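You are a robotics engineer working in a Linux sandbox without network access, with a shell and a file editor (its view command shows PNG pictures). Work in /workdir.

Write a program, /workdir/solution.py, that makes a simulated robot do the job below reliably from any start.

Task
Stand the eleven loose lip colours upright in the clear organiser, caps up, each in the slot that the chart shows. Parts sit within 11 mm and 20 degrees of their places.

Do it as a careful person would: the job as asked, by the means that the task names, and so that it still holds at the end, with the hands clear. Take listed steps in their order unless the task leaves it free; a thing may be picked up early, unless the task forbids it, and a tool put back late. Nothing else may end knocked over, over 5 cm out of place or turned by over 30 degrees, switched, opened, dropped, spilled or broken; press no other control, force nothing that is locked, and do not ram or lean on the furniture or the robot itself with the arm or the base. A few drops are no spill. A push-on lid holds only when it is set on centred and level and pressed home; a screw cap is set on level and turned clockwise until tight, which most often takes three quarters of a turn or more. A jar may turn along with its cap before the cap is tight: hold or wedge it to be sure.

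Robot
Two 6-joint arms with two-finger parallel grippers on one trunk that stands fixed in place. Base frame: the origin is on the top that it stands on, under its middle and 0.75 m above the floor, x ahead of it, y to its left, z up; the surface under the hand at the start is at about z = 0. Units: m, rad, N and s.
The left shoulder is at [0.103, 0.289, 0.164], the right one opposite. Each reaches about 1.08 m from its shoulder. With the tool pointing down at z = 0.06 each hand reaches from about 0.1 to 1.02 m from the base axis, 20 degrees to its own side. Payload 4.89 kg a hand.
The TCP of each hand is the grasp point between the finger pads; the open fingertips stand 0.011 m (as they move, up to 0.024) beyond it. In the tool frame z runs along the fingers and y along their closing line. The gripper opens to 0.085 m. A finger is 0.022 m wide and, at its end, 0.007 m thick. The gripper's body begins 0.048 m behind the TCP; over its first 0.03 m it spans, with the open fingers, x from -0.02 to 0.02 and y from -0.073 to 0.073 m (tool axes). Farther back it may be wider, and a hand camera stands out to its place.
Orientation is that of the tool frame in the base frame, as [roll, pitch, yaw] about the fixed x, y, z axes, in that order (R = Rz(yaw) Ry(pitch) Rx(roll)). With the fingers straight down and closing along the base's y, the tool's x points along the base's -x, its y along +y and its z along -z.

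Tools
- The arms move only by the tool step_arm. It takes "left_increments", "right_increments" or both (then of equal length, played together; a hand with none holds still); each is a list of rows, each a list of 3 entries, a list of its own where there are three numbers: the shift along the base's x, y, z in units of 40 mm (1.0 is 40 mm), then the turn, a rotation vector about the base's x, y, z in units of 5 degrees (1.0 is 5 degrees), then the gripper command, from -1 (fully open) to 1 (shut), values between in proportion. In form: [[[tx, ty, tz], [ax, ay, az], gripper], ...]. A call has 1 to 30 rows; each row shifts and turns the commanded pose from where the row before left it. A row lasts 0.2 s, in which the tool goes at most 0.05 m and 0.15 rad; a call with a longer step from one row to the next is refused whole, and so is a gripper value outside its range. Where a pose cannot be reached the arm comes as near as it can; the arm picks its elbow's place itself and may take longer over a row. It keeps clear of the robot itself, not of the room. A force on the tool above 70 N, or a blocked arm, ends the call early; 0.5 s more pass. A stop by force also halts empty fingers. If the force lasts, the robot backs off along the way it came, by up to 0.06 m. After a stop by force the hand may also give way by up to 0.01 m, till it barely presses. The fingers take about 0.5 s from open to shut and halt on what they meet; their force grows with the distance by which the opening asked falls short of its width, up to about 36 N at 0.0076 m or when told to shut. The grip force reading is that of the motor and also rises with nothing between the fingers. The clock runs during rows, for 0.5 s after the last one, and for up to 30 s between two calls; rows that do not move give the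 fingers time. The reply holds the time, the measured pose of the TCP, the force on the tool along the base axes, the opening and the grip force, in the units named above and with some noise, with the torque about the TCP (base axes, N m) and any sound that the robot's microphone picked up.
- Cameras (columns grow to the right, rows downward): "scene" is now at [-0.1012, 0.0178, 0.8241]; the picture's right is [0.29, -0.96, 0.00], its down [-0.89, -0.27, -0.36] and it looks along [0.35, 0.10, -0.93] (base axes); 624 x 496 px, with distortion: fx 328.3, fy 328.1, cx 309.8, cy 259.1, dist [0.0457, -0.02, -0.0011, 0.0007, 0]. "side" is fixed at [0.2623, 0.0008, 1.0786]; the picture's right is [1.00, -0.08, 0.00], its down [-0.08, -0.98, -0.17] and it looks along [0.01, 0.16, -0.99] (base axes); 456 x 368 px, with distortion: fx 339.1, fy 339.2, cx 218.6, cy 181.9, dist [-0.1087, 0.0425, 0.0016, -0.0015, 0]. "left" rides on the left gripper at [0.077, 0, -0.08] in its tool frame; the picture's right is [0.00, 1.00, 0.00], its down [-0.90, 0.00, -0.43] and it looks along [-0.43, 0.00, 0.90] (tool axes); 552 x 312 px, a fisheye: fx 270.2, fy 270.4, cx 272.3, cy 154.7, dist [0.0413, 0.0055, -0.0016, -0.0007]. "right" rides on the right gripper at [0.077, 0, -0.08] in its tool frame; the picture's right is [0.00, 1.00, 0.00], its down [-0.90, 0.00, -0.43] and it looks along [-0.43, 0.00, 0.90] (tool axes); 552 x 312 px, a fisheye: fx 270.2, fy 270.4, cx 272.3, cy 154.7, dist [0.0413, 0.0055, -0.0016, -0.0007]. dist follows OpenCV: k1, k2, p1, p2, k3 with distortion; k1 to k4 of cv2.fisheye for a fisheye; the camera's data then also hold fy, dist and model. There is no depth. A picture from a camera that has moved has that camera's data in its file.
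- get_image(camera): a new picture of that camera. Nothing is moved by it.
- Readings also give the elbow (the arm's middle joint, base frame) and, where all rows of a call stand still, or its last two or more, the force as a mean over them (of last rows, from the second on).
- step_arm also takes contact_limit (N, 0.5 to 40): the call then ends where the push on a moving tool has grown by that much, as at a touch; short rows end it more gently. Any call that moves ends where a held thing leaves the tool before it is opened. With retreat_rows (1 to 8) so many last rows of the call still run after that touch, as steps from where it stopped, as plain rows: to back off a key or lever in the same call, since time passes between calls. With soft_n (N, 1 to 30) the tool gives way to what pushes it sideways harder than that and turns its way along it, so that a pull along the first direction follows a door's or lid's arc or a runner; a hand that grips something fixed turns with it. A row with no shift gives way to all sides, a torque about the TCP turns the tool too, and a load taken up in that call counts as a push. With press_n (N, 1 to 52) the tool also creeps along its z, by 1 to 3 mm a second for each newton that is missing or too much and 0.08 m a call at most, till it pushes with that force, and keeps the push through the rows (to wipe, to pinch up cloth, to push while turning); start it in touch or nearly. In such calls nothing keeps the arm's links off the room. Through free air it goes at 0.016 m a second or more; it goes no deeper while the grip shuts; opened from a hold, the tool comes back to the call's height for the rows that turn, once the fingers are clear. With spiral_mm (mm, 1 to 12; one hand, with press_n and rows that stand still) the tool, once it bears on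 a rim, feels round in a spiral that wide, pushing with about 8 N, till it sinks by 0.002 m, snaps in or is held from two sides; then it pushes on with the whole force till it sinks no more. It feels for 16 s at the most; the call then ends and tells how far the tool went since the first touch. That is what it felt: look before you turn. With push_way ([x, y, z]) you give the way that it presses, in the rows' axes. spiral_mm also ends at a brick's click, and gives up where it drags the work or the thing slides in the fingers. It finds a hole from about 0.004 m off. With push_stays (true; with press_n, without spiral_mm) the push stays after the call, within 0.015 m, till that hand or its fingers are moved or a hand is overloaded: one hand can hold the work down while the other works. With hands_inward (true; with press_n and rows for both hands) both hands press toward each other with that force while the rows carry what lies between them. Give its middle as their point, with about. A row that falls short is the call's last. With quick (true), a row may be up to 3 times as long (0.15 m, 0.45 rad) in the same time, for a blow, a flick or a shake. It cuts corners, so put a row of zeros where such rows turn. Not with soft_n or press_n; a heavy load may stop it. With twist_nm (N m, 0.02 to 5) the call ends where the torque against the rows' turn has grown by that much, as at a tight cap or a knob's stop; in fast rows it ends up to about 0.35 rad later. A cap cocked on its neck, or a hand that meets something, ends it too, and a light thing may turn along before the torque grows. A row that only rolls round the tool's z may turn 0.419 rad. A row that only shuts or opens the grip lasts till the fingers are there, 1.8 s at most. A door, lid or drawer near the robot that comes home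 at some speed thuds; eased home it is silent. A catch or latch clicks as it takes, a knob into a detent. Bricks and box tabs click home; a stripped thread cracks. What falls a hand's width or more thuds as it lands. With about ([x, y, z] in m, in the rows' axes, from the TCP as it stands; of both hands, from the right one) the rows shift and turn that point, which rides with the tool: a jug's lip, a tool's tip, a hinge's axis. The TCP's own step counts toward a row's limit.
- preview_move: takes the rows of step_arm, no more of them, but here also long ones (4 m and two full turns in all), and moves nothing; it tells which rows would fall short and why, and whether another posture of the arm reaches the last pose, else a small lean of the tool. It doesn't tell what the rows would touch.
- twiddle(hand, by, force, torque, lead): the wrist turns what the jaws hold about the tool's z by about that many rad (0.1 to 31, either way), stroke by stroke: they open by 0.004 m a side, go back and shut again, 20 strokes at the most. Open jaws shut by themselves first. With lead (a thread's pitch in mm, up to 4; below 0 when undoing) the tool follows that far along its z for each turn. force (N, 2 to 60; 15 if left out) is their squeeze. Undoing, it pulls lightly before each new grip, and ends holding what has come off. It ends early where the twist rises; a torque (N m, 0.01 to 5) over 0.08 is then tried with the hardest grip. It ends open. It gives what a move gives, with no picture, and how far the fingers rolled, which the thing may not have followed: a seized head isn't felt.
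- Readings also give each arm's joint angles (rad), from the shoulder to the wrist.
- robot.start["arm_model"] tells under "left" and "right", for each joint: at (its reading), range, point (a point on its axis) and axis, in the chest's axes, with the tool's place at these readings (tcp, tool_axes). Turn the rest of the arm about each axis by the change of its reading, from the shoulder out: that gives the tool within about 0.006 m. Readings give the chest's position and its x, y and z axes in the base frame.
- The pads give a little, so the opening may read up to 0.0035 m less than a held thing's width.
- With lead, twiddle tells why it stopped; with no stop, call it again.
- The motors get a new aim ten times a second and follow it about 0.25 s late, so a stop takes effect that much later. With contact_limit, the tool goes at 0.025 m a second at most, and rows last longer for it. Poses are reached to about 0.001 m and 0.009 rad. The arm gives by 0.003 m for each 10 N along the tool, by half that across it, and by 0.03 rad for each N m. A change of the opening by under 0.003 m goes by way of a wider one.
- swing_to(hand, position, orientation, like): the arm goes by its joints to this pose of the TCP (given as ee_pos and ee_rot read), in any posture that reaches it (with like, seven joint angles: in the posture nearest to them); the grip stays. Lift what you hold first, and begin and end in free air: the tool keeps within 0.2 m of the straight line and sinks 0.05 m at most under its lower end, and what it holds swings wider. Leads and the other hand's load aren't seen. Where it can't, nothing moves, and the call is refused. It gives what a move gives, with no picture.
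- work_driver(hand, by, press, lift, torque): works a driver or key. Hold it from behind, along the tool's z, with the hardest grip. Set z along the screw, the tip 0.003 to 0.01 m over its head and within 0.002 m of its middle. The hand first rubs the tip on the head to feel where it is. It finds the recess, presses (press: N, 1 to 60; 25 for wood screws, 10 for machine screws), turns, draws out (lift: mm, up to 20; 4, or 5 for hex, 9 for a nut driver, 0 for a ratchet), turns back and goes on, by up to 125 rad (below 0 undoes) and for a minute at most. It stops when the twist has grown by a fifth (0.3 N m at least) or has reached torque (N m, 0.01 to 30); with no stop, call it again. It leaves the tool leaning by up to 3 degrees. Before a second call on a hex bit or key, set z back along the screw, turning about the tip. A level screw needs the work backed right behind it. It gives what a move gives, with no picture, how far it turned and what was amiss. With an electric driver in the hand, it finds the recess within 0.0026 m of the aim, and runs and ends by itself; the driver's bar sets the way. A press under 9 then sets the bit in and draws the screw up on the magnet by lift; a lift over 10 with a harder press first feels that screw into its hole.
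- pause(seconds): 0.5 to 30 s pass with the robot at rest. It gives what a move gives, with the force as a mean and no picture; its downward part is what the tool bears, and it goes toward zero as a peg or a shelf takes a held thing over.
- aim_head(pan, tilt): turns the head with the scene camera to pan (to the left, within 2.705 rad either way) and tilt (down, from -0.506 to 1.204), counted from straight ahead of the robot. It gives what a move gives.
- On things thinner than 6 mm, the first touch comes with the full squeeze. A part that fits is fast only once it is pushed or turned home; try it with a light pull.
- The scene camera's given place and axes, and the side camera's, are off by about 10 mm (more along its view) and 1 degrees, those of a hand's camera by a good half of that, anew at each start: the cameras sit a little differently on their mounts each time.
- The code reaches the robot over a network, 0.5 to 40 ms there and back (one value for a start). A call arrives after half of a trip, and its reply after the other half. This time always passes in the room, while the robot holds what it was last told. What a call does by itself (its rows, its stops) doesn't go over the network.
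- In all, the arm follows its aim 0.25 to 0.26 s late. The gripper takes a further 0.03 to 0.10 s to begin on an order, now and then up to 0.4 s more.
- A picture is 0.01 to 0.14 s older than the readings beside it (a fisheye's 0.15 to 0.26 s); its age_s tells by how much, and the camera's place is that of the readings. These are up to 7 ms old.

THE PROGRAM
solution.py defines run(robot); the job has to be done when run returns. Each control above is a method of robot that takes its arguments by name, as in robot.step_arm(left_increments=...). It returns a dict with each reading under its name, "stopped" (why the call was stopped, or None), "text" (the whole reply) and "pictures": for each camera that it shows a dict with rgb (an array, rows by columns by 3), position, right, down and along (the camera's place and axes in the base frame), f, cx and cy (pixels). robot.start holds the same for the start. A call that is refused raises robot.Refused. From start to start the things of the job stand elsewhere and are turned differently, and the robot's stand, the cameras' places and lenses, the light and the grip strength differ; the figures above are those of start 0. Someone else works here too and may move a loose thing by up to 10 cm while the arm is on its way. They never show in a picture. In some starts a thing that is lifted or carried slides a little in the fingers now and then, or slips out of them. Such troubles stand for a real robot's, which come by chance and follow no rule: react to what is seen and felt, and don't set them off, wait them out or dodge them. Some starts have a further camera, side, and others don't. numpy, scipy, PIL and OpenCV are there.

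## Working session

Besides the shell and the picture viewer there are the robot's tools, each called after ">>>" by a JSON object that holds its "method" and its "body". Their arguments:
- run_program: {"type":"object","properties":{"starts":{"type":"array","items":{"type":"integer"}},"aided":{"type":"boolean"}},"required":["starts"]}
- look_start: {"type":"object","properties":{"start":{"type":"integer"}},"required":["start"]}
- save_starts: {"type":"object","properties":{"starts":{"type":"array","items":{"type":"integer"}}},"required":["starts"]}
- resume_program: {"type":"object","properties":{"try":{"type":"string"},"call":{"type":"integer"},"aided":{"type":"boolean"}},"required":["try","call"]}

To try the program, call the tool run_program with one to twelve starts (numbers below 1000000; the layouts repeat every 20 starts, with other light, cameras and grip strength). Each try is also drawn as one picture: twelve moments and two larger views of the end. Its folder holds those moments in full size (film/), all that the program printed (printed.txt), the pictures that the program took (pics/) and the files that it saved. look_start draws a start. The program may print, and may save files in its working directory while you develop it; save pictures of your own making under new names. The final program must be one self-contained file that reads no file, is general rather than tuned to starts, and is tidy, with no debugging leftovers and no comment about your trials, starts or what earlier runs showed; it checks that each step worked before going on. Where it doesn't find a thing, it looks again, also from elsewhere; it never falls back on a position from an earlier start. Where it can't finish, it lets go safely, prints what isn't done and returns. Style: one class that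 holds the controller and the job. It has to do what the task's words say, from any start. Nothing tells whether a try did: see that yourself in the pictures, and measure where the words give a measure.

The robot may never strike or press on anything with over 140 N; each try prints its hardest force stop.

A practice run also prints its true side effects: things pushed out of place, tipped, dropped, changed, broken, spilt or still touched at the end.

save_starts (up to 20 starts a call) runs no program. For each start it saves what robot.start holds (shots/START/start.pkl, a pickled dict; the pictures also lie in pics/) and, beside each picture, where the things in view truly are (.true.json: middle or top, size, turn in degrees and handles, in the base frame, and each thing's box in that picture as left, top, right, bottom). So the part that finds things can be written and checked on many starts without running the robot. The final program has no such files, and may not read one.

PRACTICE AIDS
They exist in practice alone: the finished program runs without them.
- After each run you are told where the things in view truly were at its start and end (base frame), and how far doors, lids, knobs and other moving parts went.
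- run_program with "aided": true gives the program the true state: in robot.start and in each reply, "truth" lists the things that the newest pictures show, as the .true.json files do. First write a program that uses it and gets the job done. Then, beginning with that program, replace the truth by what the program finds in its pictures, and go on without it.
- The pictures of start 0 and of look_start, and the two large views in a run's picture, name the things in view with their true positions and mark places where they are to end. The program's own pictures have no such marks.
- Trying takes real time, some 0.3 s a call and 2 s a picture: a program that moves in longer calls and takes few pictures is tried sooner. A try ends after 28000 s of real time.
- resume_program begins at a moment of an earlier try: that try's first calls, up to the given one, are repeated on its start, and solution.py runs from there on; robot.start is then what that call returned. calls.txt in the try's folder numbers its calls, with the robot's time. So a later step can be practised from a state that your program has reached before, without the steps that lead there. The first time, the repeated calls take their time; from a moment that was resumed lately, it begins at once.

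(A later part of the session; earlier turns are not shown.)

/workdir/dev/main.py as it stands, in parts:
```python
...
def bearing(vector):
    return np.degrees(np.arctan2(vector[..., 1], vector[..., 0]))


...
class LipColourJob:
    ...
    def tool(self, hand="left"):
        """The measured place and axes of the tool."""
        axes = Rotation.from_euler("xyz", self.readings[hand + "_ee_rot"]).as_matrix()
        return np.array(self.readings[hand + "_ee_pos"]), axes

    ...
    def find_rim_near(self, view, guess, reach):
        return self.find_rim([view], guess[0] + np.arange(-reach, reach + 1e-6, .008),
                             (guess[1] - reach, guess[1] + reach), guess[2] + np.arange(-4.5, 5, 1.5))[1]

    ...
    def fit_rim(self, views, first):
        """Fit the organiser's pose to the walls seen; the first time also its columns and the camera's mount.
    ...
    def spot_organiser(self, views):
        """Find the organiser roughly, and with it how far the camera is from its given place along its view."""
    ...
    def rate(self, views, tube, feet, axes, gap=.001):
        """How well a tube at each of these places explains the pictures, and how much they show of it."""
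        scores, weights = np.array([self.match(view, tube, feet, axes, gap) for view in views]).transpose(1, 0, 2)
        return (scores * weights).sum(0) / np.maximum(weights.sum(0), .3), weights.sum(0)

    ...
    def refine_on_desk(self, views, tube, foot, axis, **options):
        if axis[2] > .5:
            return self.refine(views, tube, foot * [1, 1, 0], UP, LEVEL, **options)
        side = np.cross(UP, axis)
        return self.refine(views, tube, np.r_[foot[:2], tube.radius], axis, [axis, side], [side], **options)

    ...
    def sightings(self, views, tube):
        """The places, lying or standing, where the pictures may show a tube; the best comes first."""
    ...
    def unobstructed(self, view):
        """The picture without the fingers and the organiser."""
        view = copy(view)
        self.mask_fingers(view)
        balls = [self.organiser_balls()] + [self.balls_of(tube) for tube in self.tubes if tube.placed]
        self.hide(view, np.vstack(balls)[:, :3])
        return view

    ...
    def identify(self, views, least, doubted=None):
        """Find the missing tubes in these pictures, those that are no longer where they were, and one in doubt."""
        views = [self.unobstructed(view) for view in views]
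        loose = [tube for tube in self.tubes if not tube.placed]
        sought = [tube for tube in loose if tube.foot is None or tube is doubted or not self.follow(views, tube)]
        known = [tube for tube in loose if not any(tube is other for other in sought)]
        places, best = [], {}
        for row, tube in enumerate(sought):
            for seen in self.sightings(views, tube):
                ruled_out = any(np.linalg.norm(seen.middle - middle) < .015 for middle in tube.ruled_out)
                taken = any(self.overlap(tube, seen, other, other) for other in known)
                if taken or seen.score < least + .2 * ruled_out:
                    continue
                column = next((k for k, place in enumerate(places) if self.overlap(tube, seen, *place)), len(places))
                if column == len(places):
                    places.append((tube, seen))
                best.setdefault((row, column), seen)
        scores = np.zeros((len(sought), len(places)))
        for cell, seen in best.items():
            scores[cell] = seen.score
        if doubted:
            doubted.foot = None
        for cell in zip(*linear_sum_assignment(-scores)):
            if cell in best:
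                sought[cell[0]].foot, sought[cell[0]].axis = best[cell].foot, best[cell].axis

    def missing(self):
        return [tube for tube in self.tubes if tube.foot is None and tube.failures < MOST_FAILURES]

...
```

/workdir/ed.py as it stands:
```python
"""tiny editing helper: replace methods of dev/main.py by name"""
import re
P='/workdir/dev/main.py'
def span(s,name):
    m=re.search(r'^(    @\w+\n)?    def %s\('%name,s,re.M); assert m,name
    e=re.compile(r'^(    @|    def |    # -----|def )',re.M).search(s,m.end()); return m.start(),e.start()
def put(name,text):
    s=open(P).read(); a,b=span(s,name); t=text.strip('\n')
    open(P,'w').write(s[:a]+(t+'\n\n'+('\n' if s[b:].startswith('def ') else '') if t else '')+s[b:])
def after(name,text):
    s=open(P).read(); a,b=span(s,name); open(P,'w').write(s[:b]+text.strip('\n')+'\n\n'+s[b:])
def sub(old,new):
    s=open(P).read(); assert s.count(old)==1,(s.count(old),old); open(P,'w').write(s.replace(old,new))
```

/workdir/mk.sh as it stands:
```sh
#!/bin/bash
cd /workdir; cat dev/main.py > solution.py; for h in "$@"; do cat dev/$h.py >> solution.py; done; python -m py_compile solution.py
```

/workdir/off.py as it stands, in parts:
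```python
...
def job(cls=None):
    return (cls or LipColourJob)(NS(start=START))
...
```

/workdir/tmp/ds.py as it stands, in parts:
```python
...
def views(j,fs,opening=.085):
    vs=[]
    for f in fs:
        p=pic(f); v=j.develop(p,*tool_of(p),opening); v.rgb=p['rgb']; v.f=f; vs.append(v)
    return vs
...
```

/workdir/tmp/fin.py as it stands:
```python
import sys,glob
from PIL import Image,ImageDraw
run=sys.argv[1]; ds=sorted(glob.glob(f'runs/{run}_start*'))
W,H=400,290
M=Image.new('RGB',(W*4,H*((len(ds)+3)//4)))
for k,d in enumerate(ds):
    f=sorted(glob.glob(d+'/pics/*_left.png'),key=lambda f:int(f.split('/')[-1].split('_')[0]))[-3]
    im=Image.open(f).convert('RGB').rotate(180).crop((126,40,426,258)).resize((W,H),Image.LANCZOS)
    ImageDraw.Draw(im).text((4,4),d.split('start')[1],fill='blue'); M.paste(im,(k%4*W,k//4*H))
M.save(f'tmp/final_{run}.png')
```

View /workdir/tmp/j11.png

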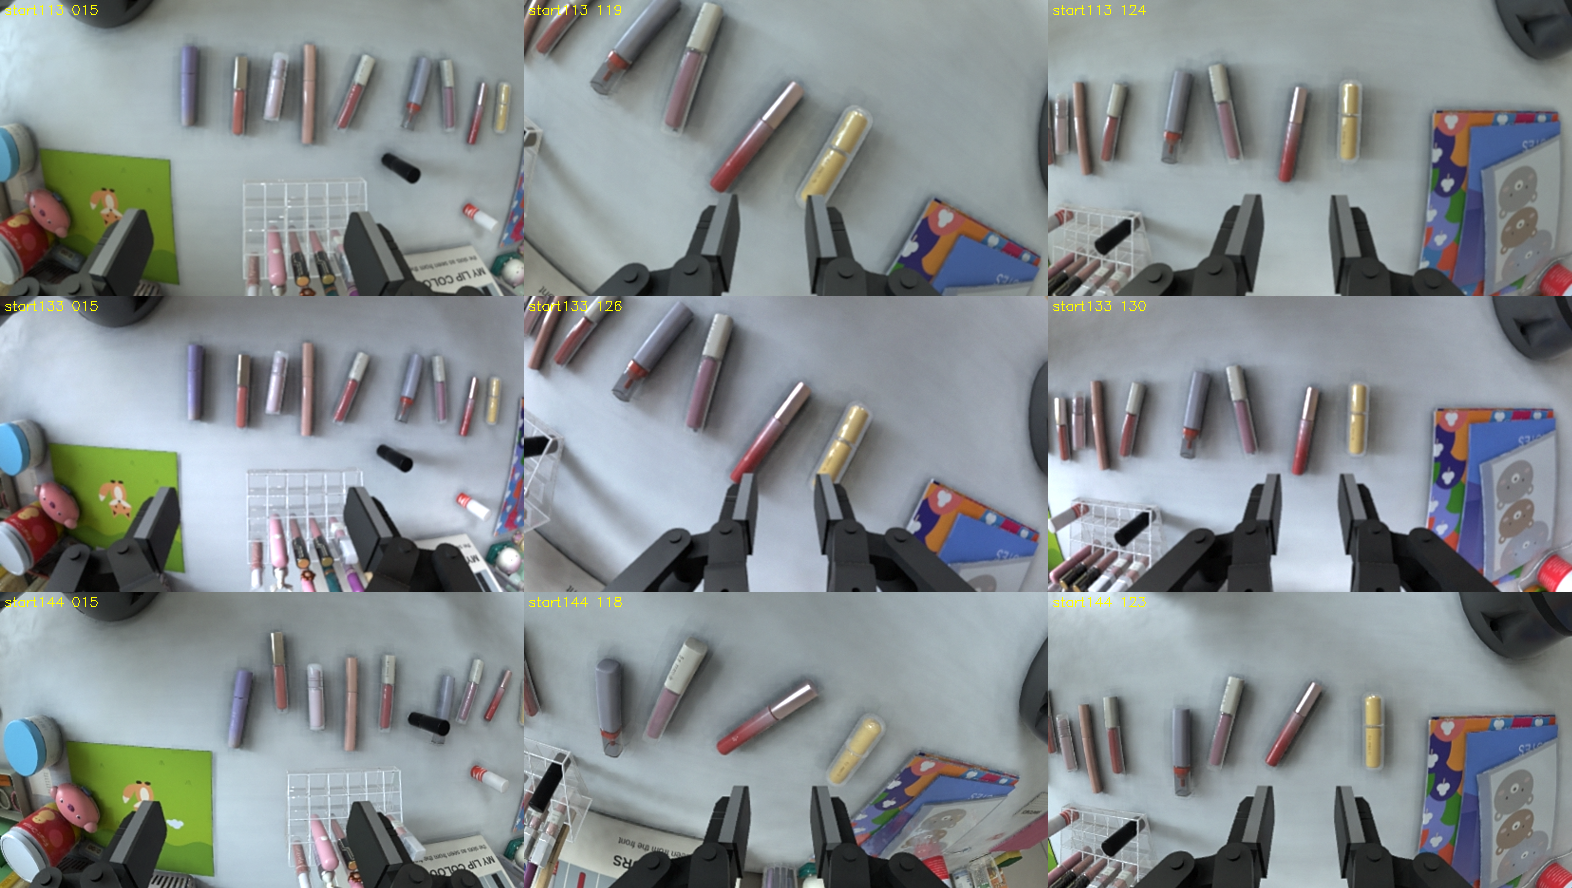

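```bash
cd /workdir && cat > tmp/j12.py <<'EOF'
from ds import *
cv2.setNumThreads(1)
np.set_printoptions(linewidth=200,precision=3,suppress=True)
d=sys.argv[1]; fs=sorted(glob.glob(f'runs/{d}/pics/*_left.png'))[1:]
j=job(); vs=views(j,fs[:19])
j.spot_organiser(vs[:3]); j.organiser=j.find_rim_near(vs[3],j.organiser,.04)*[1,1,1,0]
ag,j.organiser,j.mount=j.fit_rim(vs[3:7],True)
far=[j.unobstructed(v) for v in vs[:4]+vs[8:10]]
pale=j.tubes[3]
print(d,'stock',[(round(s.score,2),s.middle[:2],int(bearing(s.axis)),int(s.axis[2])) for s in j.sightings(far,pale)[:4]])
j.identify(vs[:4]+vs[8:10],.25); print(' after stock',pale.foot,[t.name for t in j.missing()])
for k,doubt in (((10,11),0),((14,15),1)):
    vv=[j.unobstructed(vs[i]) for i in k]
    print(' views',k,[vs[i].tool[0] for i in k],'rate',np.ravel(j.rate(vv,pale,pale.foot[None],pale.axis[None])),'refined',round(j.refine_on_desk(vv,pale,pale.foot,pale.axis,steps=(.002,.001)).score,2),[(round(s.score,2),round(s.shown,2),s.middle[:2],int(bearing(s.axis)),int(s.axis[2])) for s in j.sightings(vv,pale)[:3]])
    j.identify([vs[i] for i in k],.3,doubted=j.tubes[doubt]); print('   then',pale.foot)
EOF
export OMP_NUM_THREADS=1 OPENBLAS_NUM_THREADS=1; python tmp/j12.py 032_start133 > tmp/a.txt 2>&1 & python tmp/j12.py 034_start144 > tmp/b.txt 2>&1; wait; cat tmp/a.txt tmp/b.txt | sed 's/np.float64//g; s/array//g'
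```

```text
032_start133 stock [((0.48), ([ 0.219, -0.207]), 171, 0), ((0.38), ([ 0.223, -0.209]), -13, 0), ((0.25), ([0.225, 0.102]), -19, 0), ((0.2), ([0.229, 0.033]), 11, 0)]
 after stock [ 0.259 -0.213  0.009] []
 views (10, 11) [([0.353, 0.095, 0.12 ]), ([0.34 , 0.129, 0.117])] rate [0. 0.] refined 0.0 [((0.1), (1.91), ([0.393, 0.109]), -150, 0), ((0.1), (1.45), ([0.427, 0.126]), 11, 0), ((0.09), (1.57), ([0.417, 0.122]), -145, 0)]
   then [ 0.259 -0.213  0.009]
 views (14, 15) [([ 0.264, -0.01 ,  0.117]), ([ 0.264, -0.087,  0.118])] rate [0.034 0.446] refined 0.06 [((0.38), (0.44), ([0.219, 0.109]), -152, 0), ((0.35), (0.42), ([0.226, 0.116]), 20, 0), ((0.33), (0.59), ([0.241, 0.055]), 26, 0)]
   then [0.255 0.127 0.009]
034_start144 stock [((0.47), ([ 0.241, -0.162]), -176, 0), ((0.36), ([ 0.244, -0.163]), 0, 0), ((0.36), ([ 0.244, -0.164]), 0, 0), ((0.26), ([0.208, 0.158]), -43, 0)]
 after stock [ 0.281 -0.16   0.009] []
 views (10, 11) [([0.305, 0.097, 0.119]), ([0.292, 0.133, 0.119])] rate [0. 0.] refined 0.0 [((0.33), (0.47), ([0.19 , 0.169]), -43, 0), ((0.15), (0.28), ([0.201, 0.127]), 0, 0), ((0.12), (0.39), ([0.258, 0.043]), 103, 0)]
   then [ 0.281 -0.16   0.009]
 views (14, 15) [([0.22 , 0.022, 0.115]), ([ 0.221, -0.05 ,  0.121])] rate [0.18  0.462] refined 0.23 [((0.35), (0.4), ([0.208, 0.169]), -160, 0), ((0.33), (0.38), ([0.213, 0.177]), 2, 0), ((0.27), (1.15), ([0.235, 0.091]), -26, 0)]
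   then [0.246 0.182 0.009]
```

```bash
cd /workdir && python - <<'EOF'
from ed import *
sub('''        """Find the missing tubes in these pictures, those that are no longer where they were, and one in doubt."""
''','''        """Find the missing tubes in these pictures, one in doubt, and those that have moved a short way."""
''')
sub('''        for row, tube in enumerate(sought):
            for seen in self.sightings(views, tube):
''','''        for row, tube in enumerate(sought):
            was = None if tube.foot is None or tube is doubted else tube.foot + tube.length / 2 * tube.axis
            for seen in self.sightings(views, tube):
                far_off = was is not None and np.linalg.norm(seen.middle - was) > .12
''')
sub("                if taken or seen.score < least + .2 * ruled_out:","                if taken or far_off or seen.score < least + .2 * ruled_out:")
EOF
awk 'length>120' dev/main.py; export OMP_NUM_THREADS=1 OPENBLAS_NUM_THREADS=1; python tmp/j12.py 032_start133 > tmp/a.txt 2>&1 & python tmp/j12.py 034_start144 > tmp/b.txt 2>&1; wait; grep -h 'then\|after\|Error' tmp/a.txt tmp/b.txt
cp dev/main.py dev/v11.py && ./mk.sh && cmp solution.py dev/v11.py
```

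```text
 after stock [ 0.259 -0.213  0.009] []
   then [ 0.259 -0.213  0.009]
   then [ 0.259 -0.213  0.009]
 after stock [ 0.281 -0.16   0.009] []
   then [ 0.281 -0.16   0.009]
   then [ 0.281 -0.16   0.009]
```

>>> {"method": "run_program", "body": {"starts": [146,147,148,149,150,151,152,153,154,155,156,157]}}

```text
start 146: the program ran to its end; ended at 786 s after 516 calls; force stops 0; side effects: none; picture: runs/035_start146/film.png
truly, at the start (base frame, m): slim nude lip gloss middle [0.256, -0.11, 0.007], turned -91.0 degrees; coral lip gloss middle [0.227, -0.2, 0.007], turned -88.0 degrees; spare mauve lip gloss middle [0.255, 0.089, 0.008], turned -94.0 degrees; rose lip gloss middle [0.245, 0.158, 0.007], turned -93.0 degrees; grey lip gloss middle [0.29, 0.026, 0.008], turned -89.0 degrees; lilac lip gloss middle [0.267, -0.248, 0.008], turned -91.0 degrees; black lipstick middle [0.232, -0.021, 0.014], turned -176.0 degrees; blush pink lip gloss middle [0.283, -0.153, 0.009], turned -86.0 degrees; yellow lip gloss middle [0.236, 0.221, 0.011], turned -83.0 degrees; spare cherry lip gloss middle [0.225, -0.071, 0.008], turned -83.0 degrees; red and white lipstick middle [0.418, 0.249, 0.015], turned -104.0 degrees; grey-blue click pen button middle [0.598, 0.327, 0.168], slid to -0.0 (shut 0.0, open 0.005); white and lime pen button middle [0.614, 0.313, 0.166], slid to -0.0 (shut 0.0, open 0.005); mint pen cap middle [0.566, 0.321, 0.13], turned -59.0 degrees; short black pen cap middle [0.581, 0.325, 0.123], turned -58.0 degrees; green-capped pen cap middle [0.552, 0.292, 0.123], turned -59.0 degrees
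truly, at the end (base frame, m): slim nude lip gloss middle [0.375, -0.049, 0.05], turned 76.0 degrees; coral lip gloss middle [0.373, -0.076, 0.042], turned 56.0 degrees; spare mauve lip gloss middle [0.374, -0.101, 0.045], turned 56.0 degrees; rose lip gloss middle [0.375, -0.127, 0.043], turned 90.0 degrees; grey lip gloss middle [0.376, -0.154, 0.03], turned 126.0 degrees; lilac lip gloss middle [0.376, -0.18, 0.044], turned 131.0 degrees; black lipstick middle [0.348, -0.049, 0.017], turned 167.0 degrees; blush pink lip gloss middle [0.348, -0.077, 0.033], turned 39.0 degrees; yellow lip gloss middle [0.349, -0.1, 0.032], turned 85.0 degrees; spare cherry lip gloss middle [0.35, -0.155, 0.04], turned 71.0 degrees; red and white lipstick middle [0.351, -0.179, 0.018], turned -154.0 degrees; slim nude lip gloss wand middle [0.375, -0.049, 0.079], turned 76.0 degrees; beige square lip gloss wand middle [0.427, -0.05, 0.103], turned -90.0 degrees; plum lip gloss wand middle [0.427, -0.072, 0.103], turned -90.0 degrees; square dusty pink lip gloss wand middle [0.401, -0.05, 0.079], turned -90.0 degrees; dark teal lip gloss wand middle [0.427, -0.096, 0.103], turned -90.0 degrees
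truly, parts that move: grey-blue click pen button slides from 0 (shut) to 5 (open) mm: -0 at the start, -0 to -0 on the way, -0 at the end; white and lime pen button slides from 0 (shut) to 5 (open) mm: -0 at the start, -0 to -0 on the way, -0 at the end
Trouble: the black lipstick has slid in the fingers
Trouble: the cherry gloss left the fingers
All eleven stand in their slots.

start 147: the program ran to its end; ended at 750 s after 504 calls; force stops 0; side effects: none; picture: runs/035_start147/film.png
truly, at the start (base frame, m): slim nude lip gloss middle [0.251, -0.102, 0.007], turned -94.0 degrees; coral lip gloss middle [0.237, -0.206, 0.007], turned -94.0 degrees; spare mauve lip gloss middle [0.238, 0.093, 0.008], turned -97.0 degrees; rose lip gloss middle [0.239, 0.167, 0.007], turned -117.0 degrees; grey lip gloss middle [0.233, 0.026, 0.008], turned -80.0 degrees; lilac lip gloss middle [0.27, -0.248, 0.008], turned -89.0 degrees; black lipstick middle [0.288, -0.008, 0.014], turned 6.0 degrees; blush pink lip gloss middle [0.284, -0.162, 0.009], turned -98.0 degrees; yellow lip gloss middle [0.234, 0.233, 0.011], turned -88.0 degrees; spare cherry lip gloss middle [0.258, -0.064, 0.008], turned -87.0 degrees; red and white lipstick middle [0.414, 0.187, 0.015], turned -95.0 degrees; grey-blue click pen button middle [0.598, 0.327, 0.168], slid to -0.0 (shut 0.0, open 0.005); white and lime pen button middle [0.614, 0.313, 0.166], slid to -0.0 (shut 0.0, open 0.005); mint pen cap middle [0.566, 0.321, 0.13], turned -59.0 degrees; short black pen cap middle [0.581, 0.325, 0.123], turned -58.0 degrees; gold pen cap middle [0.618, 0.296, 0.148], turned -59.0 degrees
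truly, at the end (base frame, m): slim nude lip gloss middle [0.374, -0.049, 0.05], turned 76.0 degrees; coral lip gloss middle [0.374, -0.075, 0.042], turned 53.0 degrees; spare mauve lip gloss middle [0.375, -0.102, 0.045], turned 55.0 degrees; rose lip gloss middle [0.374, -0.129, 0.043], turned 101.0 degrees; grey lip gloss middle [0.376, -0.155, 0.03], turned 127.0 degrees; lilac lip gloss middle [0.376, -0.181, 0.044], turned 131.0 degrees; black lipstick middle [0.348, -0.049, 0.017], turned 1.0 degrees; blush pink lip gloss middle [0.347, -0.076, 0.033], turned 136.0 degrees; yellow lip gloss middle [0.35, -0.103, 0.032], turned 136.0 degrees; spare cherry lip gloss middle [0.349, -0.155, 0.04], turned 77.0 degrees; red and white lipstick middle [0.349, -0.18, 0.018], turned -129.0 degrees; slim nude lip gloss wand middle [0.374, -0.049, 0.079], turned 76.0 degrees; beige square lip gloss wand middle [0.426, -0.051, 0.103], turned -90.0 degrees; plum lip gloss wand middle [0.427, -0.072, 0.103], turned -90.0 degrees; square dusty pink lip gloss wand middle [0.401, -0.051, 0.079], turned -90.0 degrees; dark teal lip gloss wand middle [0.427, -0.097, 0.103], turned -90.0 degrees
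truly, parts that move: grey-blue click pen button slides from 0 (shut) to 5 (open) mm: -0 at the start, -0 to -0 on the way, -0 at the end; white and lime pen button slides from 0 (shut) to 5 (open) mm: -0 at the start, -0 to -0 on the way, -0 at the end
All eleven stand in their slots.

start 148: the program ran to its end; ended at 723 s after 479 calls; force stops 0; side effects: none; picture: runs/035_start148/film.png
truly, at the start (base frame, m): slim nude lip gloss middle [0.272, -0.161, 0.007], turned -91.0 degrees; coral lip gloss middle [0.241, -0.263, 0.007], turned -92.0 degrees; spare mauve lip gloss middle [0.233, 0.036, 0.008], turned -94.0 degrees; rose lip gloss middle [0.243, 0.123, 0.007], turned -97.0 degrees; grey lip gloss middle [0.286, -0.01, 0.008], turned -84.0 degrees; lilac lip gloss middle [0.234, -0.325, 0.008], turned -117.0 degrees; black lipstick middle [0.239, -0.058, 0.014], turned 164.0 degrees; blush pink lip gloss middle [0.261, -0.215, 0.009], turned -102.0 degrees; yellow lip gloss middle [0.22, 0.166, 0.011], turned -92.0 degrees; spare cherry lip gloss middle [0.263, -0.119, 0.008], turned -102.0 degrees; red and white lipstick middle [0.343, 0.064, 0.015], turned 40.0 degrees; grey-blue click pen button middle [0.598, 0.276, 0.168], slid to -0.0 (shut 0.0, open 0.005); white and lime pen button middle [0.614, 0.263, 0.166], slid to -0.0 (shut 0.0, open 0.005); green-capped pen cap middle [0.552, 0.242, 0.123], turned -59.0 degrees; mint pen cap middle [0.566, 0.271, 0.13], turned -59.0 degrees; lilac highlighter pen cap middle [0.57, 0.215, 0.123], turned -58.0 degrees
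truly, at the end (base frame, m): slim nude lip gloss middle [0.373, -0.1, 0.05], turned 76.0 degrees; coral lip gloss middle [0.374, -0.127, 0.042], turned 57.0 degrees; spare mauve lip gloss middle [0.375, -0.154, 0.045], turned 56.0 degrees; rose lip gloss middle [0.374, -0.179, 0.043], turned 90.0 degrees; grey lip gloss middle [0.376, -0.205, 0.03], turned 126.0 degrees; lilac lip gloss middle [0.376, -0.23, 0.044], turned 130.0 degrees; black lipstick middle [0.348, -0.1, 0.017], turned 173.0 degrees; blush pink lip gloss middle [0.349, -0.128, 0.033], turned 130.0 degrees; yellow lip gloss middle [0.349, -0.154, 0.032], turned 137.0 degrees; spare cherry lip gloss middle [0.349, -0.204, 0.04], turned 76.0 degrees; red and white lipstick middle [0.35, -0.23, 0.018], turned 35.0 degrees; slim nude lip gloss wand middle [0.373, -0.1, 0.079], turned 76.0 degrees; beige square lip gloss wand middle [0.426, -0.101, 0.103], turned -90.0 degrees; plum lip gloss wand middle [0.427, -0.122, 0.103], turned -90.0 degrees; square dusty pink lip gloss wand middle [0.401, -0.101, 0.079], turned -90.0 degrees; dark teal lip gloss wand middle [0.427, -0.147, 0.103], turned -90.0 degrees
truly, parts that move: grey-blue click pen button slides from 0 (shut) to 5 (open) mm: -0 at the start, -0 to -0 on the way, -0 at the end; white and lime pen button slides from 0 (shut) to 5 (open) mm: -0 at the start, -0 to -0 on the way, -0 at the end
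All eleven stand in their slots.

start 149: the program ran to its end; ended at 779 s after 533 calls; force stops 0; side effects: none; picture: runs/035_start149/film.png
truly, at the start (base frame, m): slim nude lip gloss middle [0.237, -0.17, 0.007], turned -92.0 degrees; coral lip gloss middle [0.228, -0.266, 0.007], turned -79.0 degrees; spare mauve lip gloss middle [0.226, 0.036, 0.008], turned -93.0 degrees; rose lip gloss middle [0.232, 0.111, 0.007], turned -90.0 degrees; grey lip gloss middle [0.249, -0.024, 0.008], turned -98.0 degrees; lilac lip gloss middle [0.248, -0.326, 0.008], turned -88.0 degrees; black lipstick middle [0.27, -0.068, 0.014], turned 134.0 degrees; blush pink lip gloss middle [0.287, -0.217, 0.009], turned -79.0 degrees; yellow lip gloss middle [0.22, 0.164, 0.011], turned -91.0 degrees; spare cherry lip gloss middle [0.259, -0.13, 0.008], turned -101.0 degrees; red and white lipstick middle [0.326, 0.151, 0.015], turned 48.0 degrees; pink rosette lip gloss wand middle [0.427, -0.174, 0.102], turned -90.0 degrees; brick-red lip gloss wand middle [0.428, -0.23, 0.095], turned -90.0 degrees; dark teal lip gloss wand middle [0.427, -0.147, 0.103], turned -90.0 degrees; lilac highlighter pen cap middle [0.57, 0.215, 0.123], turned -58.0 degrees; white and lime pen button middle [0.614, 0.263, 0.166], slid to -0.0 (shut 0.0, open 0.005)
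truly, at the end (base frame, m): slim nude lip gloss middle [0.375, -0.096, 0.05], turned 73.0 degrees; coral lip gloss middle [0.373, -0.123, 0.042], turned 54.0 degrees; spare mauve lip gloss middle [0.373, -0.151, 0.045], turned 56.0 degrees; rose lip gloss middle [0.379, -0.182, 0.042], turned 88.0 degrees; grey lip gloss middle [0.373, -0.203, 0.03], turned 126.0 degrees; lilac lip gloss middle [0.374, -0.227, 0.044], turned 130.0 degrees; black lipstick middle [0.349, -0.098, 0.017], turned 143.0 degrees; blush pink lip gloss middle [0.347, -0.122, 0.033], turned 111.0 degrees; yellow lip gloss middle [0.35, -0.152, 0.032], turned -38.0 degrees; spare cherry lip gloss middle [0.348, -0.202, 0.04], turned 72.0 degrees; red and white lipstick middle [0.348, -0.229, 0.018], turned 12.0 degrees; slim nude lip gloss wand middle [0.375, -0.096, 0.079], turned 73.0 degrees; beige square lip gloss wand middle [0.426, -0.1, 0.103], turned -91.0 degrees; plum lip gloss wand middle [0.426, -0.121, 0.103], turned -91.0 degrees; square dusty pink lip gloss wand middle [0.4, -0.099, 0.079], turned -91.0 degrees; dark teal lip gloss wand middle [0.426, -0.146, 0.103], turned -91.0 degrees
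truly, parts that move: white and lime pen button slides from 0 (shut) to 5 (open) mm: -0 at the start, -0 to -0 on the way, -0 at the end; grey-blue click pen button slides from 0 (shut) to 5 (open) mm: -0 at the start, -0 to -0 on the way, -0 at the end
Trouble: the pale pink gloss left the fingers
Trouble: the yellow gloss left the fingers
All eleven stand in their slots.

start 150: the program ran to its end; ended at 754 s after 489 calls; force stops 0; side effects: none; picture: runs/035_start150/film.png
truly, at the start (base frame, m): slim nude lip gloss middle [0.252, -0.116, 0.007], turned -93.0 degrees; coral lip gloss middle [0.241, -0.199, 0.007], turned -92.0 degrees; spare mauve lip gloss middle [0.23, 0.071, 0.008], turned -98.0 degrees; rose lip gloss middle [0.229, 0.171, 0.007], turned -96.0 degrees; grey lip gloss middle [0.23, 0.014, 0.008], turned -97.0 degrees; lilac lip gloss middle [0.253, -0.26, 0.008], turned -88.0 degrees; black lipstick middle [0.296, 0.004, 0.014], turned -28.0 degrees; blush pink lip gloss middle [0.239, -0.154, 0.009], turned -84.0 degrees; yellow lip gloss middle [0.224, 0.228, 0.011], turned -74.0 degrees; spare cherry lip gloss middle [0.283, -0.072, 0.008], turned -91.0 degrees; red and white lipstick middle [0.408, 0.26, 0.015], turned -170.0 degrees; grey-blue click pen button middle [0.598, 0.327, 0.168], slid to -0.0 (shut 0.0, open 0.005); white and lime pen button middle [0.614, 0.313, 0.166], slid to -0.0 (shut 0.0, open 0.005); green-capped pen cap middle [0.552, 0.292, 0.123], turned -59.0 degrees; lilac highlighter pen cap middle [0.57, 0.265, 0.123], turned -58.0 degrees; grey-capped pen cap middle [0.556, 0.276, 0.119], turned -59.0 degrees
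truly, at the end (base frame, m): slim nude lip gloss middle [0.373, -0.049, 0.05], turned 76.0 degrees; coral lip gloss middle [0.373, -0.077, 0.042], turned 56.0 degrees; spare mauve lip gloss middle [0.374, -0.102, 0.045], turned 57.0 degrees; rose lip gloss middle [0.374, -0.13, 0.043], turned 81.0 degrees; grey lip gloss middle [0.376, -0.154, 0.03], turned 126.0 degrees; lilac lip gloss middle [0.376, -0.178, 0.044], turned 130.0 degrees; black lipstick middle [0.347, -0.051, 0.017], turned -33.0 degrees; blush pink lip gloss middle [0.346, -0.075, 0.033], turned 139.0 degrees; yellow lip gloss middle [0.35, -0.103, 0.032], turned 136.0 degrees; spare cherry lip gloss middle [0.349, -0.154, 0.04], turned 77.0 degrees; red and white lipstick middle [0.35, -0.18, 0.018], turned 140.0 degrees; slim nude lip gloss wand middle [0.373, -0.049, 0.079], turned 76.0 degrees; beige square lip gloss wand middle [0.426, -0.051, 0.103], turned -90.0 degrees; plum lip gloss wand middle [0.427, -0.073, 0.103], turned -90.0 degrees; square dusty pink lip gloss wand middle [0.4, -0.051, 0.079], turned -90.0 degrees; dark teal lip gloss wand middle [0.427, -0.097, 0.103], turned -90.0 degrees
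truly, parts that move: grey-blue click pen button slides from 0 (shut) to 5 (open) mm: -0 at the start, -0 to -0 on the way, -0 at the end; white and lime pen button slides from 0 (shut) to 5 (open) mm: -0 at the start, -0 to -0 on the way, -0 at the end
All eleven stand in their slots.

start 151: the program ran to its end; ended at 804 s after 534 calls; force stops 0; side effects: none; picture: runs/035_start151/film.png
truly, at the start (base frame, m): slim nude lip gloss middle [0.186, -0.079, 0.007], turned -88.0 degrees; coral lip gloss middle [0.218, -0.169, 0.007], turned -98.0 degrees; spare mauve lip gloss middle [0.182, 0.13, 0.008], turned -98.0 degrees; rose lip gloss middle [0.195, 0.217, 0.007], turned -96.0 degrees; grey lip gloss middle [0.256, 0.065, 0.008], turned -90.0 degrees; lilac lip gloss middle [0.223, -0.214, 0.008], turned -90.0 degrees; black lipstick middle [0.166, 0.028, 0.014], turned 3.0 degrees; blush pink lip gloss middle [0.225, -0.12, 0.009], turned -88.0 degrees; yellow lip gloss middle [0.177, 0.267, 0.011], turned -82.0 degrees; spare cherry lip gloss middle [0.189, -0.024, 0.008], turned -97.0 degrees; red and white lipstick middle [0.253, 0.268, 0.015], turned 156.0 degrees; grey-blue click pen button middle [0.548, 0.376, 0.168], slid to -0.0 (shut 0.0, open 0.005); white and lime pen button middle [0.564, 0.363, 0.166], slid to -0.0 (shut 0.0, open 0.005); plum lip gloss wand middle [0.377, -0.022, 0.103], turned -90.0 degrees; beige square lip gloss wand middle [0.377, 0.0, 0.103], turned -90.0 degrees; dark teal lip gloss wand middle [0.377, -0.047, 0.103], turned -90.0 degrees
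truly, at the end (base frame, m): slim nude lip gloss middle [0.324, -0.001, 0.05], turned 77.0 degrees; coral lip gloss middle [0.324, -0.025, 0.042], turned 56.0 degrees; spare mauve lip gloss middle [0.324, -0.052, 0.045], turned 54.0 degrees; rose lip gloss middle [0.325, -0.077, 0.043], turned 69.0 degrees; grey lip gloss middle [0.324, -0.104, 0.03], turned 124.0 degrees; lilac lip gloss middle [0.326, -0.131, 0.044], turned 131.0 degrees; black lipstick middle [0.298, 0.001, 0.017], turned 13.0 degrees; blush pink lip gloss middle [0.299, -0.027, 0.033], turned 142.0 degrees; yellow lip gloss middle [0.299, -0.053, 0.032], turned 133.0 degrees; spare cherry lip gloss middle [0.3, -0.104, 0.04], turned 70.0 degrees; red and white lipstick middle [0.299, -0.131, 0.018], turned 65.0 degrees; slim nude lip gloss wand middle [0.324, -0.001, 0.079], turned 77.0 degrees; beige square lip gloss wand middle [0.376, -0.001, 0.103], turned -90.0 degrees; plum lip gloss wand middle [0.377, -0.022, 0.103], turned -90.0 degrees; square dusty pink lip gloss wand middle [0.351, -0.001, 0.079], turned -90.0 degrees; dark teal lip gloss wand middle [0.377, -0.047, 0.103], turned -90.0 degrees
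truly, parts that move: grey-blue click pen button slides from 0 (shut) to 5 (open) mm: -0 at the start, -0 to -0 on the way, -0 at the end; white and lime pen button slides from 0 (shut) to 5 (open) mm: -0 at the start, -0 to -0 on the way, -0 at the end
Trouble: the rose gloss left the fingers
Trouble: the mauve gloss left the fingers
All eleven stand in their slots.

start 152: the program ran to its end; ended at 765 s after 517 calls; force stops 0; side effects: none; picture: runs/035_start152/film.png
truly, at the start (base frame, m): slim nude lip gloss middle [0.269, -0.112, 0.007], turned -90.0 degrees; coral lip gloss middle [0.24, -0.209, 0.007], turned -94.0 degrees; spare mauve lip gloss middle [0.254, 0.072, 0.008], turned -92.0 degrees; rose lip gloss middle [0.242, 0.154, 0.007], turned -99.0 degrees; grey lip gloss middle [0.285, 0.024, 0.008], turned -100.0 degrees; lilac lip gloss middle [0.238, -0.252, 0.008], turned -78.0 degrees; black lipstick middle [0.281, -0.024, 0.014], turned -29.0 degrees; blush pink lip gloss middle [0.245, -0.148, 0.009], turned -90.0 degrees; yellow lip gloss middle [0.222, 0.224, 0.011], turned -76.0 degrees; spare cherry lip gloss middle [0.255, -0.071, 0.008], turned -85.0 degrees; red and white lipstick middle [0.315, 0.201, 0.015], turned 179.0 degrees; grey-blue click pen button middle [0.598, 0.327, 0.168], slid to -0.0 (shut 0.0, open 0.005); white and lime pen button middle [0.614, 0.313, 0.166], slid to -0.0 (shut 0.0, open 0.005); mint pen cap middle [0.566, 0.321, 0.13], turned -59.0 degrees; gold pen cap middle [0.618, 0.296, 0.148], turned -59.0 degrees; short black pen cap middle [0.581, 0.325, 0.123], turned -58.0 degrees
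truly, at the end (base frame, m): slim nude lip gloss middle [0.377, -0.051, 0.05], turned 76.0 degrees; coral lip gloss middle [0.378, -0.075, 0.042], turned 56.0 degrees; spare mauve lip gloss middle [0.378, -0.102, 0.045], turned 53.0 degrees; rose lip gloss middle [0.379, -0.127, 0.043], turned 89.0 degrees; grey lip gloss middle [0.378, -0.155, 0.03], turned 125.0 degrees; lilac lip gloss middle [0.38, -0.179, 0.044], turned 130.0 degrees; black lipstick middle [0.351, -0.05, 0.017], turned -33.0 degrees; blush pink lip gloss middle [0.351, -0.076, 0.033], turned 135.0 degrees; yellow lip gloss middle [0.354, -0.104, 0.032], turned 135.0 degrees; spare cherry lip gloss middle [0.354, -0.156, 0.04], turned 71.0 degrees; red and white lipstick middle [0.353, -0.18, 0.018], turned 129.0 degrees; slim nude lip gloss wand middle [0.377, -0.051, 0.079], turned 76.0 degrees; beige square lip gloss wand middle [0.429, -0.051, 0.103], turned -90.0 degrees; plum lip gloss wand middle [0.43, -0.073, 0.103], turned -90.0 degrees; square dusty pink lip gloss wand middle [0.404, -0.051, 0.079], turned -90.0 degrees; dark teal lip gloss wand middle [0.431, -0.098, 0.103], turned -90.0 degrees
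truly, parts that move: grey-blue click pen button slides from 0 (shut) to 5 (open) mm: -0 at the start, -0 to -0 on the way, -0 at the end; white and lime pen button slides from 0 (shut) to 5 (open) mm: -0 at the start, -0 to -0 on the way, -0 at the end
All eleven stand in their slots.

start 153: the program ran to its end; ended at 726 s after 487 calls; force stops 0; side effects: none; picture: runs/035_start153/film.png
truly, at the start (base frame, m): slim nude lip gloss middle [0.245, -0.166, 0.007], turned -90.0 degrees; coral lip gloss middle [0.248, -0.249, 0.007], turned -93.0 degrees; spare mauve lip gloss middle [0.231, 0.041, 0.008], turned -80.0 degrees; rose lip gloss middle [0.252, 0.103, 0.007], turned -100.0 degrees; grey lip gloss middle [0.245, -0.024, 0.008], turned -104.0 degrees; lilac lip gloss middle [0.231, -0.31, 0.008], turned -93.0 degrees; black lipstick middle [0.311, -0.05, 0.014], turned -167.0 degrees; blush pink lip gloss middle [0.23, -0.207, 0.009], turned -98.0 degrees; yellow lip gloss middle [0.237, 0.161, 0.011], turned -91.0 degrees; spare cherry lip gloss middle [0.239, -0.114, 0.008], turned -111.0 degrees; red and white lipstick middle [0.399, 0.129, 0.015], turned -137.0 degrees; grey-blue click pen button middle [0.598, 0.276, 0.168], slid to -0.0 (shut 0.0, open 0.005); white and lime pen button middle [0.614, 0.263, 0.166], slid to -0.0 (shut 0.0, open 0.005); green-capped pen cap middle [0.552, 0.242, 0.123], turned -59.0 degrees; lilac highlighter pen cap middle [0.57, 0.215, 0.123], turned -58.0 degrees; grey-capped pen cap middle [0.557, 0.226, 0.119], turned -59.0 degrees
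truly, at the end (base frame, m): slim nude lip gloss middle [0.374, -0.098, 0.05], turned 73.0 degrees; coral lip gloss middle [0.374, -0.125, 0.042], turned 56.0 degrees; spare mauve lip gloss middle [0.375, -0.151, 0.045], turned 53.0 degrees; rose lip gloss middle [0.376, -0.177, 0.043], turned 80.0 degrees; grey lip gloss middle [0.376, -0.204, 0.03], turned 125.0 degrees; lilac lip gloss middle [0.377, -0.229, 0.044], turned 131.0 degrees; black lipstick middle [0.348, -0.099, 0.017], turned -172.0 degrees; blush pink lip gloss middle [0.347, -0.125, 0.033], turned 136.0 degrees; yellow lip gloss middle [0.348, -0.151, 0.032], turned 137.0 degrees; spare cherry lip gloss middle [0.35, -0.204, 0.04], turned 68.0 degrees; red and white lipstick middle [0.35, -0.231, 0.018], turned -157.0 degrees; slim nude lip gloss wand middle [0.374, -0.098, 0.079], turned 73.0 degrees; beige square lip gloss wand middle [0.426, -0.1, 0.103], turned -90.0 degrees; plum lip gloss wand middle [0.427, -0.122, 0.103], turned -90.0 degrees; square dusty pink lip gloss wand middle [0.4, -0.1, 0.079], turned -90.0 degrees; dark teal lip gloss wand middle [0.427, -0.147, 0.103], turned -90.0 degrees
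truly, parts that move: grey-blue click pen button slides from 0 (shut) to 5 (open) mm: -0 at the start, -0 to -0 on the way, -0 at the end; white and lime pen button slides from 0 (shut) to 5 (open) mm: -0 at the start, -0 to -0 on the way, -0 at the end
All eleven stand in their slots.

start 154: the program ran to its end; ended at 795 s after 536 calls; force stops 0; side effects: none; picture: runs/035_start154/film.png
truly, at the start (base frame, m): slim nude lip gloss middle [0.19, -0.171, 0.007], turned -93.0 degrees; coral lip gloss middle [0.22, -0.251, 0.007], turned -89.0 degrees; spare mauve lip gloss middle [0.182, 0.037, 0.008], turned -84.0 degrees; rose lip gloss middle [0.181, 0.11, 0.007], turned -88.0 degrees; grey lip gloss middle [0.219, -0.008, 0.008], turned -82.0 degrees; lilac lip gloss middle [0.173, -0.322, 0.008], turned -107.0 degrees; black lipstick middle [0.258, -0.053, 0.014], turned 77.0 degrees; blush pink lip gloss middle [0.178, -0.209, 0.009], turned -95.0 degrees; yellow lip gloss middle [0.171, 0.182, 0.011], turned -84.0 degrees; spare cherry lip gloss middle [0.218, -0.116, 0.008], turned -88.0 degrees; red and white lipstick middle [0.27, 0.097, 0.015], turned -16.0 degrees; pink rosette lip gloss wand middle [0.377, -0.174, 0.102], turned -90.0 degrees; dark teal lip gloss wand middle [0.377, -0.147, 0.103], turned -90.0 degrees; plum lip gloss wand middle [0.377, -0.122, 0.103], turned -90.0 degrees; grey-blue click pen button middle [0.548, 0.277, 0.168], slid to -0.0 (shut 0.0, open 0.005); white and lime pen button middle [0.564, 0.263, 0.166], slid to -0.0 (shut 0.0, open 0.005)
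truly, at the end (base frame, m): slim nude lip gloss middle [0.325, -0.1, 0.05], turned 74.0 degrees; coral lip gloss middle [0.325, -0.125, 0.042], turned 55.0 degrees; spare mauve lip gloss middle [0.325, -0.152, 0.045], turned 56.0 degrees; rose lip gloss middle [0.325, -0.177, 0.043], turned 88.0 degrees; grey lip gloss middle [0.325, -0.203, 0.03], turned 125.0 degrees; lilac lip gloss middle [0.327, -0.23, 0.044], turned 62.0 degrees; black lipstick middle [0.298, -0.1, 0.017], turned 82.0 degrees; blush pink lip gloss middle [0.298, -0.125, 0.033], turned 165.0 degrees; yellow lip gloss middle [0.3, -0.153, 0.032], turned 136.0 degrees; spare cherry lip gloss middle [0.3, -0.204, 0.04], turned 70.0 degrees; red and white lipstick middle [0.299, -0.229, 0.018], turned -36.0 degrees; slim nude lip gloss wand middle [0.325, -0.1, 0.079], turned 74.0 degrees; beige square lip gloss wand middle [0.377, -0.101, 0.103], turned -91.0 degrees; plum lip gloss wand middle [0.377, -0.122, 0.103], turned -91.0 degrees; square dusty pink lip gloss wand middle [0.351, -0.101, 0.079], turned -91.0 degrees; dark teal lip gloss wand middle [0.377, -0.147, 0.103], turned -91.0 degrees
truly, parts that move: grey-blue click pen button slides from 0 (shut) to 5 (open) mm: -0 at the start, -0 to -0 on the way, -0 at the end; white and lime pen button slides from 0 (shut) to 5 (open) mm: -0 at the start, -0 to -0 on the way, -0 at the end
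Trouble: the coral gloss left the fingers
Trouble: the pale pink gloss left the fingers
Trouble: the lilac gloss left the fingers
All eleven stand in their slots.

start 155: the program ran to its end; ended at 725 s after 472 calls; force stops 0; side effects: none; picture: runs/035_start155/film.png
truly, at the start (base frame, m): slim nude lip gloss middle [0.243, -0.124, 0.007], turned -98.0 degrees; coral lip gloss middle [0.269, -0.211, 0.007], turned -97.0 degrees; spare mauve lip gloss middle [0.244, 0.081, 0.008], turned -89.0 degrees; rose lip gloss middle [0.229, 0.173, 0.007], turned -91.0 degrees; grey lip gloss middle [0.235, 0.037, 0.008], turned -82.0 degrees; lilac lip gloss middle [0.228, -0.258, 0.008], turned -81.0 degrees; black lipstick middle [0.31, -0.001, 0.014], turned 56.0 degrees; blush pink lip gloss middle [0.249, -0.165, 0.009], turned -82.0 degrees; yellow lip gloss middle [0.232, 0.225, 0.011], turned -92.0 degrees; spare cherry lip gloss middle [0.231, -0.073, 0.008], turned -84.0 degrees; red and white lipstick middle [0.318, 0.095, 0.015], turned 154.0 degrees; grey-blue click pen button middle [0.598, 0.327, 0.168], slid to -0.0 (shut 0.0, open 0.005); white and lime pen button middle [0.614, 0.313, 0.166], slid to -0.0 (shut 0.0, open 0.005); mint pen cap middle [0.566, 0.321, 0.13], turned -59.0 degrees; green-capped pen cap middle [0.552, 0.292, 0.123], turned -59.0 degrees; gold pen cap middle [0.618, 0.296, 0.148], turned -59.0 degrees
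truly, at the end (base frame, m): slim nude lip gloss middle [0.374, -0.049, 0.05], turned 76.0 degrees; coral lip gloss middle [0.374, -0.076, 0.042], turned 56.0 degrees; spare mauve lip gloss middle [0.374, -0.102, 0.045], turned 57.0 degrees; rose lip gloss middle [0.374, -0.128, 0.043], turned 91.0 degrees; grey lip gloss middle [0.376, -0.155, 0.03], turned 124.0 degrees; lilac lip gloss middle [0.375, -0.179, 0.044], turned 130.0 degrees; black lipstick middle [0.348, -0.05, 0.017], turned 51.0 degrees; blush pink lip gloss middle [0.35, -0.077, 0.033], turned 130.0 degrees; yellow lip gloss middle [0.349, -0.102, 0.032], turned 134.0 degrees; spare cherry lip gloss middle [0.349, -0.156, 0.04], turned 77.0 degrees; red and white lipstick middle [0.349, -0.179, 0.018], turned 134.0 degrees; slim nude lip gloss wand middle [0.374, -0.049, 0.079], turned 76.0 degrees; beige square lip gloss wand middle [0.427, -0.05, 0.103], turned -90.0 degrees; plum lip gloss wand middle [0.427, -0.072, 0.103], turned -90.0 degrees; square dusty pink lip gloss wand middle [0.401, -0.051, 0.079], turned -90.0 degrees; dark teal lip gloss wand middle [0.427, -0.097, 0.103], turned -90.0 degrees
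truly, parts that move: grey-blue click pen button slides from 0 (shut) to 5 (open) mm: -0 at the start, -0 to -0 on the way, -0 at the end; white and lime pen button slides from 0 (shut) to 5 (open) mm: -0 at the start, -0 to -0 on the way, -0 at the end
All eleven stand in their slots.

start 156: the program ran to its end; ended at 748 s after 480 calls; force stops 0; side effects: none; picture: runs/035_start156/film.png
truly, at the start (base frame, m): slim nude lip gloss middle [0.258, -0.124, 0.007], turned -96.0 degrees; coral lip gloss middle [0.28, -0.221, 0.007], turned -95.0 degrees; spare mauve lip gloss middle [0.243, 0.082, 0.008], turned -77.0 degrees; rose lip gloss middle [0.245, 0.172, 0.007], turned -90.0 degrees; grey lip gloss middle [0.236, 0.021, 0.008], turned -84.0 degrees; lilac lip gloss middle [0.272, -0.26, 0.008], turned -86.0 degrees; black lipstick middle [0.285, -0.027, 0.014], turned 107.0 degrees; blush pink lip gloss middle [0.276, -0.18, 0.009], turned -99.0 degrees; yellow lip gloss middle [0.242, 0.21, 0.011], turned -91.0 degrees; spare cherry lip gloss middle [0.271, -0.067, 0.008], turned -95.0 degrees; red and white lipstick middle [0.363, 0.251, 0.015], turned 66.0 degrees; grey-blue click pen button middle [0.598, 0.327, 0.168], slid to -0.0 (shut 0.0, open 0.005); white and lime pen button middle [0.614, 0.313, 0.166], slid to -0.0 (shut 0.0, open 0.005); plum lip gloss wand middle [0.427, -0.072, 0.103], turned -90.0 degrees; dark teal lip gloss wand middle [0.427, -0.097, 0.103], turned -90.0 degrees; beige square lip gloss wand middle [0.427, -0.05, 0.103], turned -90.0 degrees
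truly, at the end (base frame, m): slim nude lip gloss middle [0.373, -0.048, 0.05], turned 74.0 degrees; coral lip gloss middle [0.374, -0.075, 0.042], turned 62.0 degrees; spare mauve lip gloss middle [0.373, -0.101, 0.045], turned 91.0 degrees; rose lip gloss middle [0.374, -0.128, 0.043], turned 128.0 degrees; grey lip gloss middle [0.374, -0.154, 0.03], turned 129.0 degrees; lilac lip gloss middle [0.377, -0.18, 0.044], turned 130.0 degrees; black lipstick middle [0.346, -0.049, 0.017], turned 42.0 degrees; blush pink lip gloss middle [0.348, -0.076, 0.033], turned 25.0 degrees; yellow lip gloss middle [0.348, -0.103, 0.032], turned 90.0 degrees; spare cherry lip gloss middle [0.35, -0.154, 0.04], turned 74.0 degrees; red and white lipstick middle [0.351, -0.18, 0.018], turned 1.0 degrees; slim nude lip gloss wand middle [0.373, -0.048, 0.079], turned 74.0 degrees; beige square lip gloss wand middle [0.426, -0.05, 0.103], turned -90.0 degrees; plum lip gloss wand middle [0.426, -0.072, 0.103], turned -90.0 degrees; square dusty pink lip gloss wand middle [0.4, -0.051, 0.079], turned -90.0 degrees; dark teal lip gloss wand middle [0.427, -0.097, 0.103], turned -90.0 degrees
truly, parts that move: grey-blue click pen button slides from 0 (shut) to 5 (open) mm: -0 at the start, -0 to -0 on the way, -0 at the end; white and lime pen button slides from 0 (shut) to 5 (open) mm: -0 at the start, -0 to -0 on the way, -0 at the end
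All eleven stand in their slots.

start 157: the program ran to its end; ended at 739 s after 483 calls; force stops 0; side effects: none; picture: runs/035_start157/film.png
truly, at the start (base frame, m): slim nude lip gloss middle [0.187, -0.105, 0.007], turned -92.0 degrees; coral lip gloss middle [0.214, -0.203, 0.007], turned -88.0 degrees; spare mauve lip gloss middle [0.183, 0.079, 0.008], turned -103.0 degrees; rose lip gloss middle [0.195, 0.172, 0.007], turned -90.0 degrees; grey lip gloss middle [0.234, 0.028, 0.008], turned -89.0 degrees; lilac lip gloss middle [0.211, -0.261, 0.008], turned -85.0 degrees; black lipstick middle [0.249, -0.029, 0.014], turned 34.0 degrees; blush pink lip gloss middle [0.191, -0.163, 0.009], turned -82.0 degrees; yellow lip gloss middle [0.184, 0.21, 0.011], turned -85.0 degrees; spare cherry lip gloss middle [0.194, -0.069, 0.008], turned -93.0 degrees; red and white lipstick middle [0.222, 0.131, 0.015], turned -39.0 degrees; white and lime pen button middle [0.564, 0.313, 0.166], slid to -0.0 (shut 0.0, open 0.005); mint pen cap middle [0.516, 0.321, 0.13], turned -59.0 degrees; gold pen cap middle [0.568, 0.296, 0.148], turned -59.0 degrees; green-capped pen cap middle [0.502, 0.292, 0.123], turned -59.0 degrees; short black pen cap middle [0.531, 0.325, 0.123], turned -58.0 degrees
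truly, at the end (base frame, m): slim nude lip gloss middle [0.324, -0.05, 0.05], turned 77.0 degrees; coral lip gloss middle [0.324, -0.076, 0.042], turned 56.0 degrees; spare mauve lip gloss middle [0.324, -0.103, 0.045], turned 57.0 degrees; rose lip gloss middle [0.324, -0.128, 0.043], turned 89.0 degrees; grey lip gloss middle [0.325, -0.154, 0.03], turned 126.0 degrees; lilac lip gloss middle [0.327, -0.179, 0.044], turned 130.0 degrees; black lipstick middle [0.298, -0.05, 0.017], turned 44.0 degrees; blush pink lip gloss middle [0.298, -0.076, 0.033], turned 135.0 degrees; yellow lip gloss middle [0.298, -0.102, 0.032], turned 136.0 degrees; spare cherry lip gloss middle [0.3, -0.155, 0.04], turned 73.0 degrees; red and white lipstick middle [0.299, -0.181, 0.018], turned -59.0 degrees; slim nude lip gloss wand middle [0.324, -0.05, 0.079], turned 77.0 degrees; beige square lip gloss wand middle [0.376, -0.05, 0.103], turned -90.0 degrees; plum lip gloss wand middle [0.377, -0.072, 0.103], turned -90.0 degrees; square dusty pink lip gloss wand middle [0.351, -0.051, 0.079], turned -90.0 degrees; dark teal lip gloss wand middle [0.377, -0.097, 0.103], turned -90.0 degrees
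truly, parts that move: white and lime pen button slides from 0 (shut) to 5 (open) mm: -0 at the start, -0 to -0 on the way, -0 at the end
All eleven stand in their slots.
```

```bash
cd /workdir && cmp solution.py dev/v11.py && cmp solution.py runs/035_start157/solution.py && echo "solution.py = v11 = the program that ran" && cp solution.py dev/final_v11.py; python tmp/fin.py 035; cat runs/035_start*/printed.txt | sed 's/the .* \(left the\|has slid\)/\1/' | sort | uniq -c
```

```text
solution.py = v11 = the program that ran
     12 All eleven stand in their slots.
      1 Trouble: has slid in the fingers
      8 Trouble: left the fingers
```

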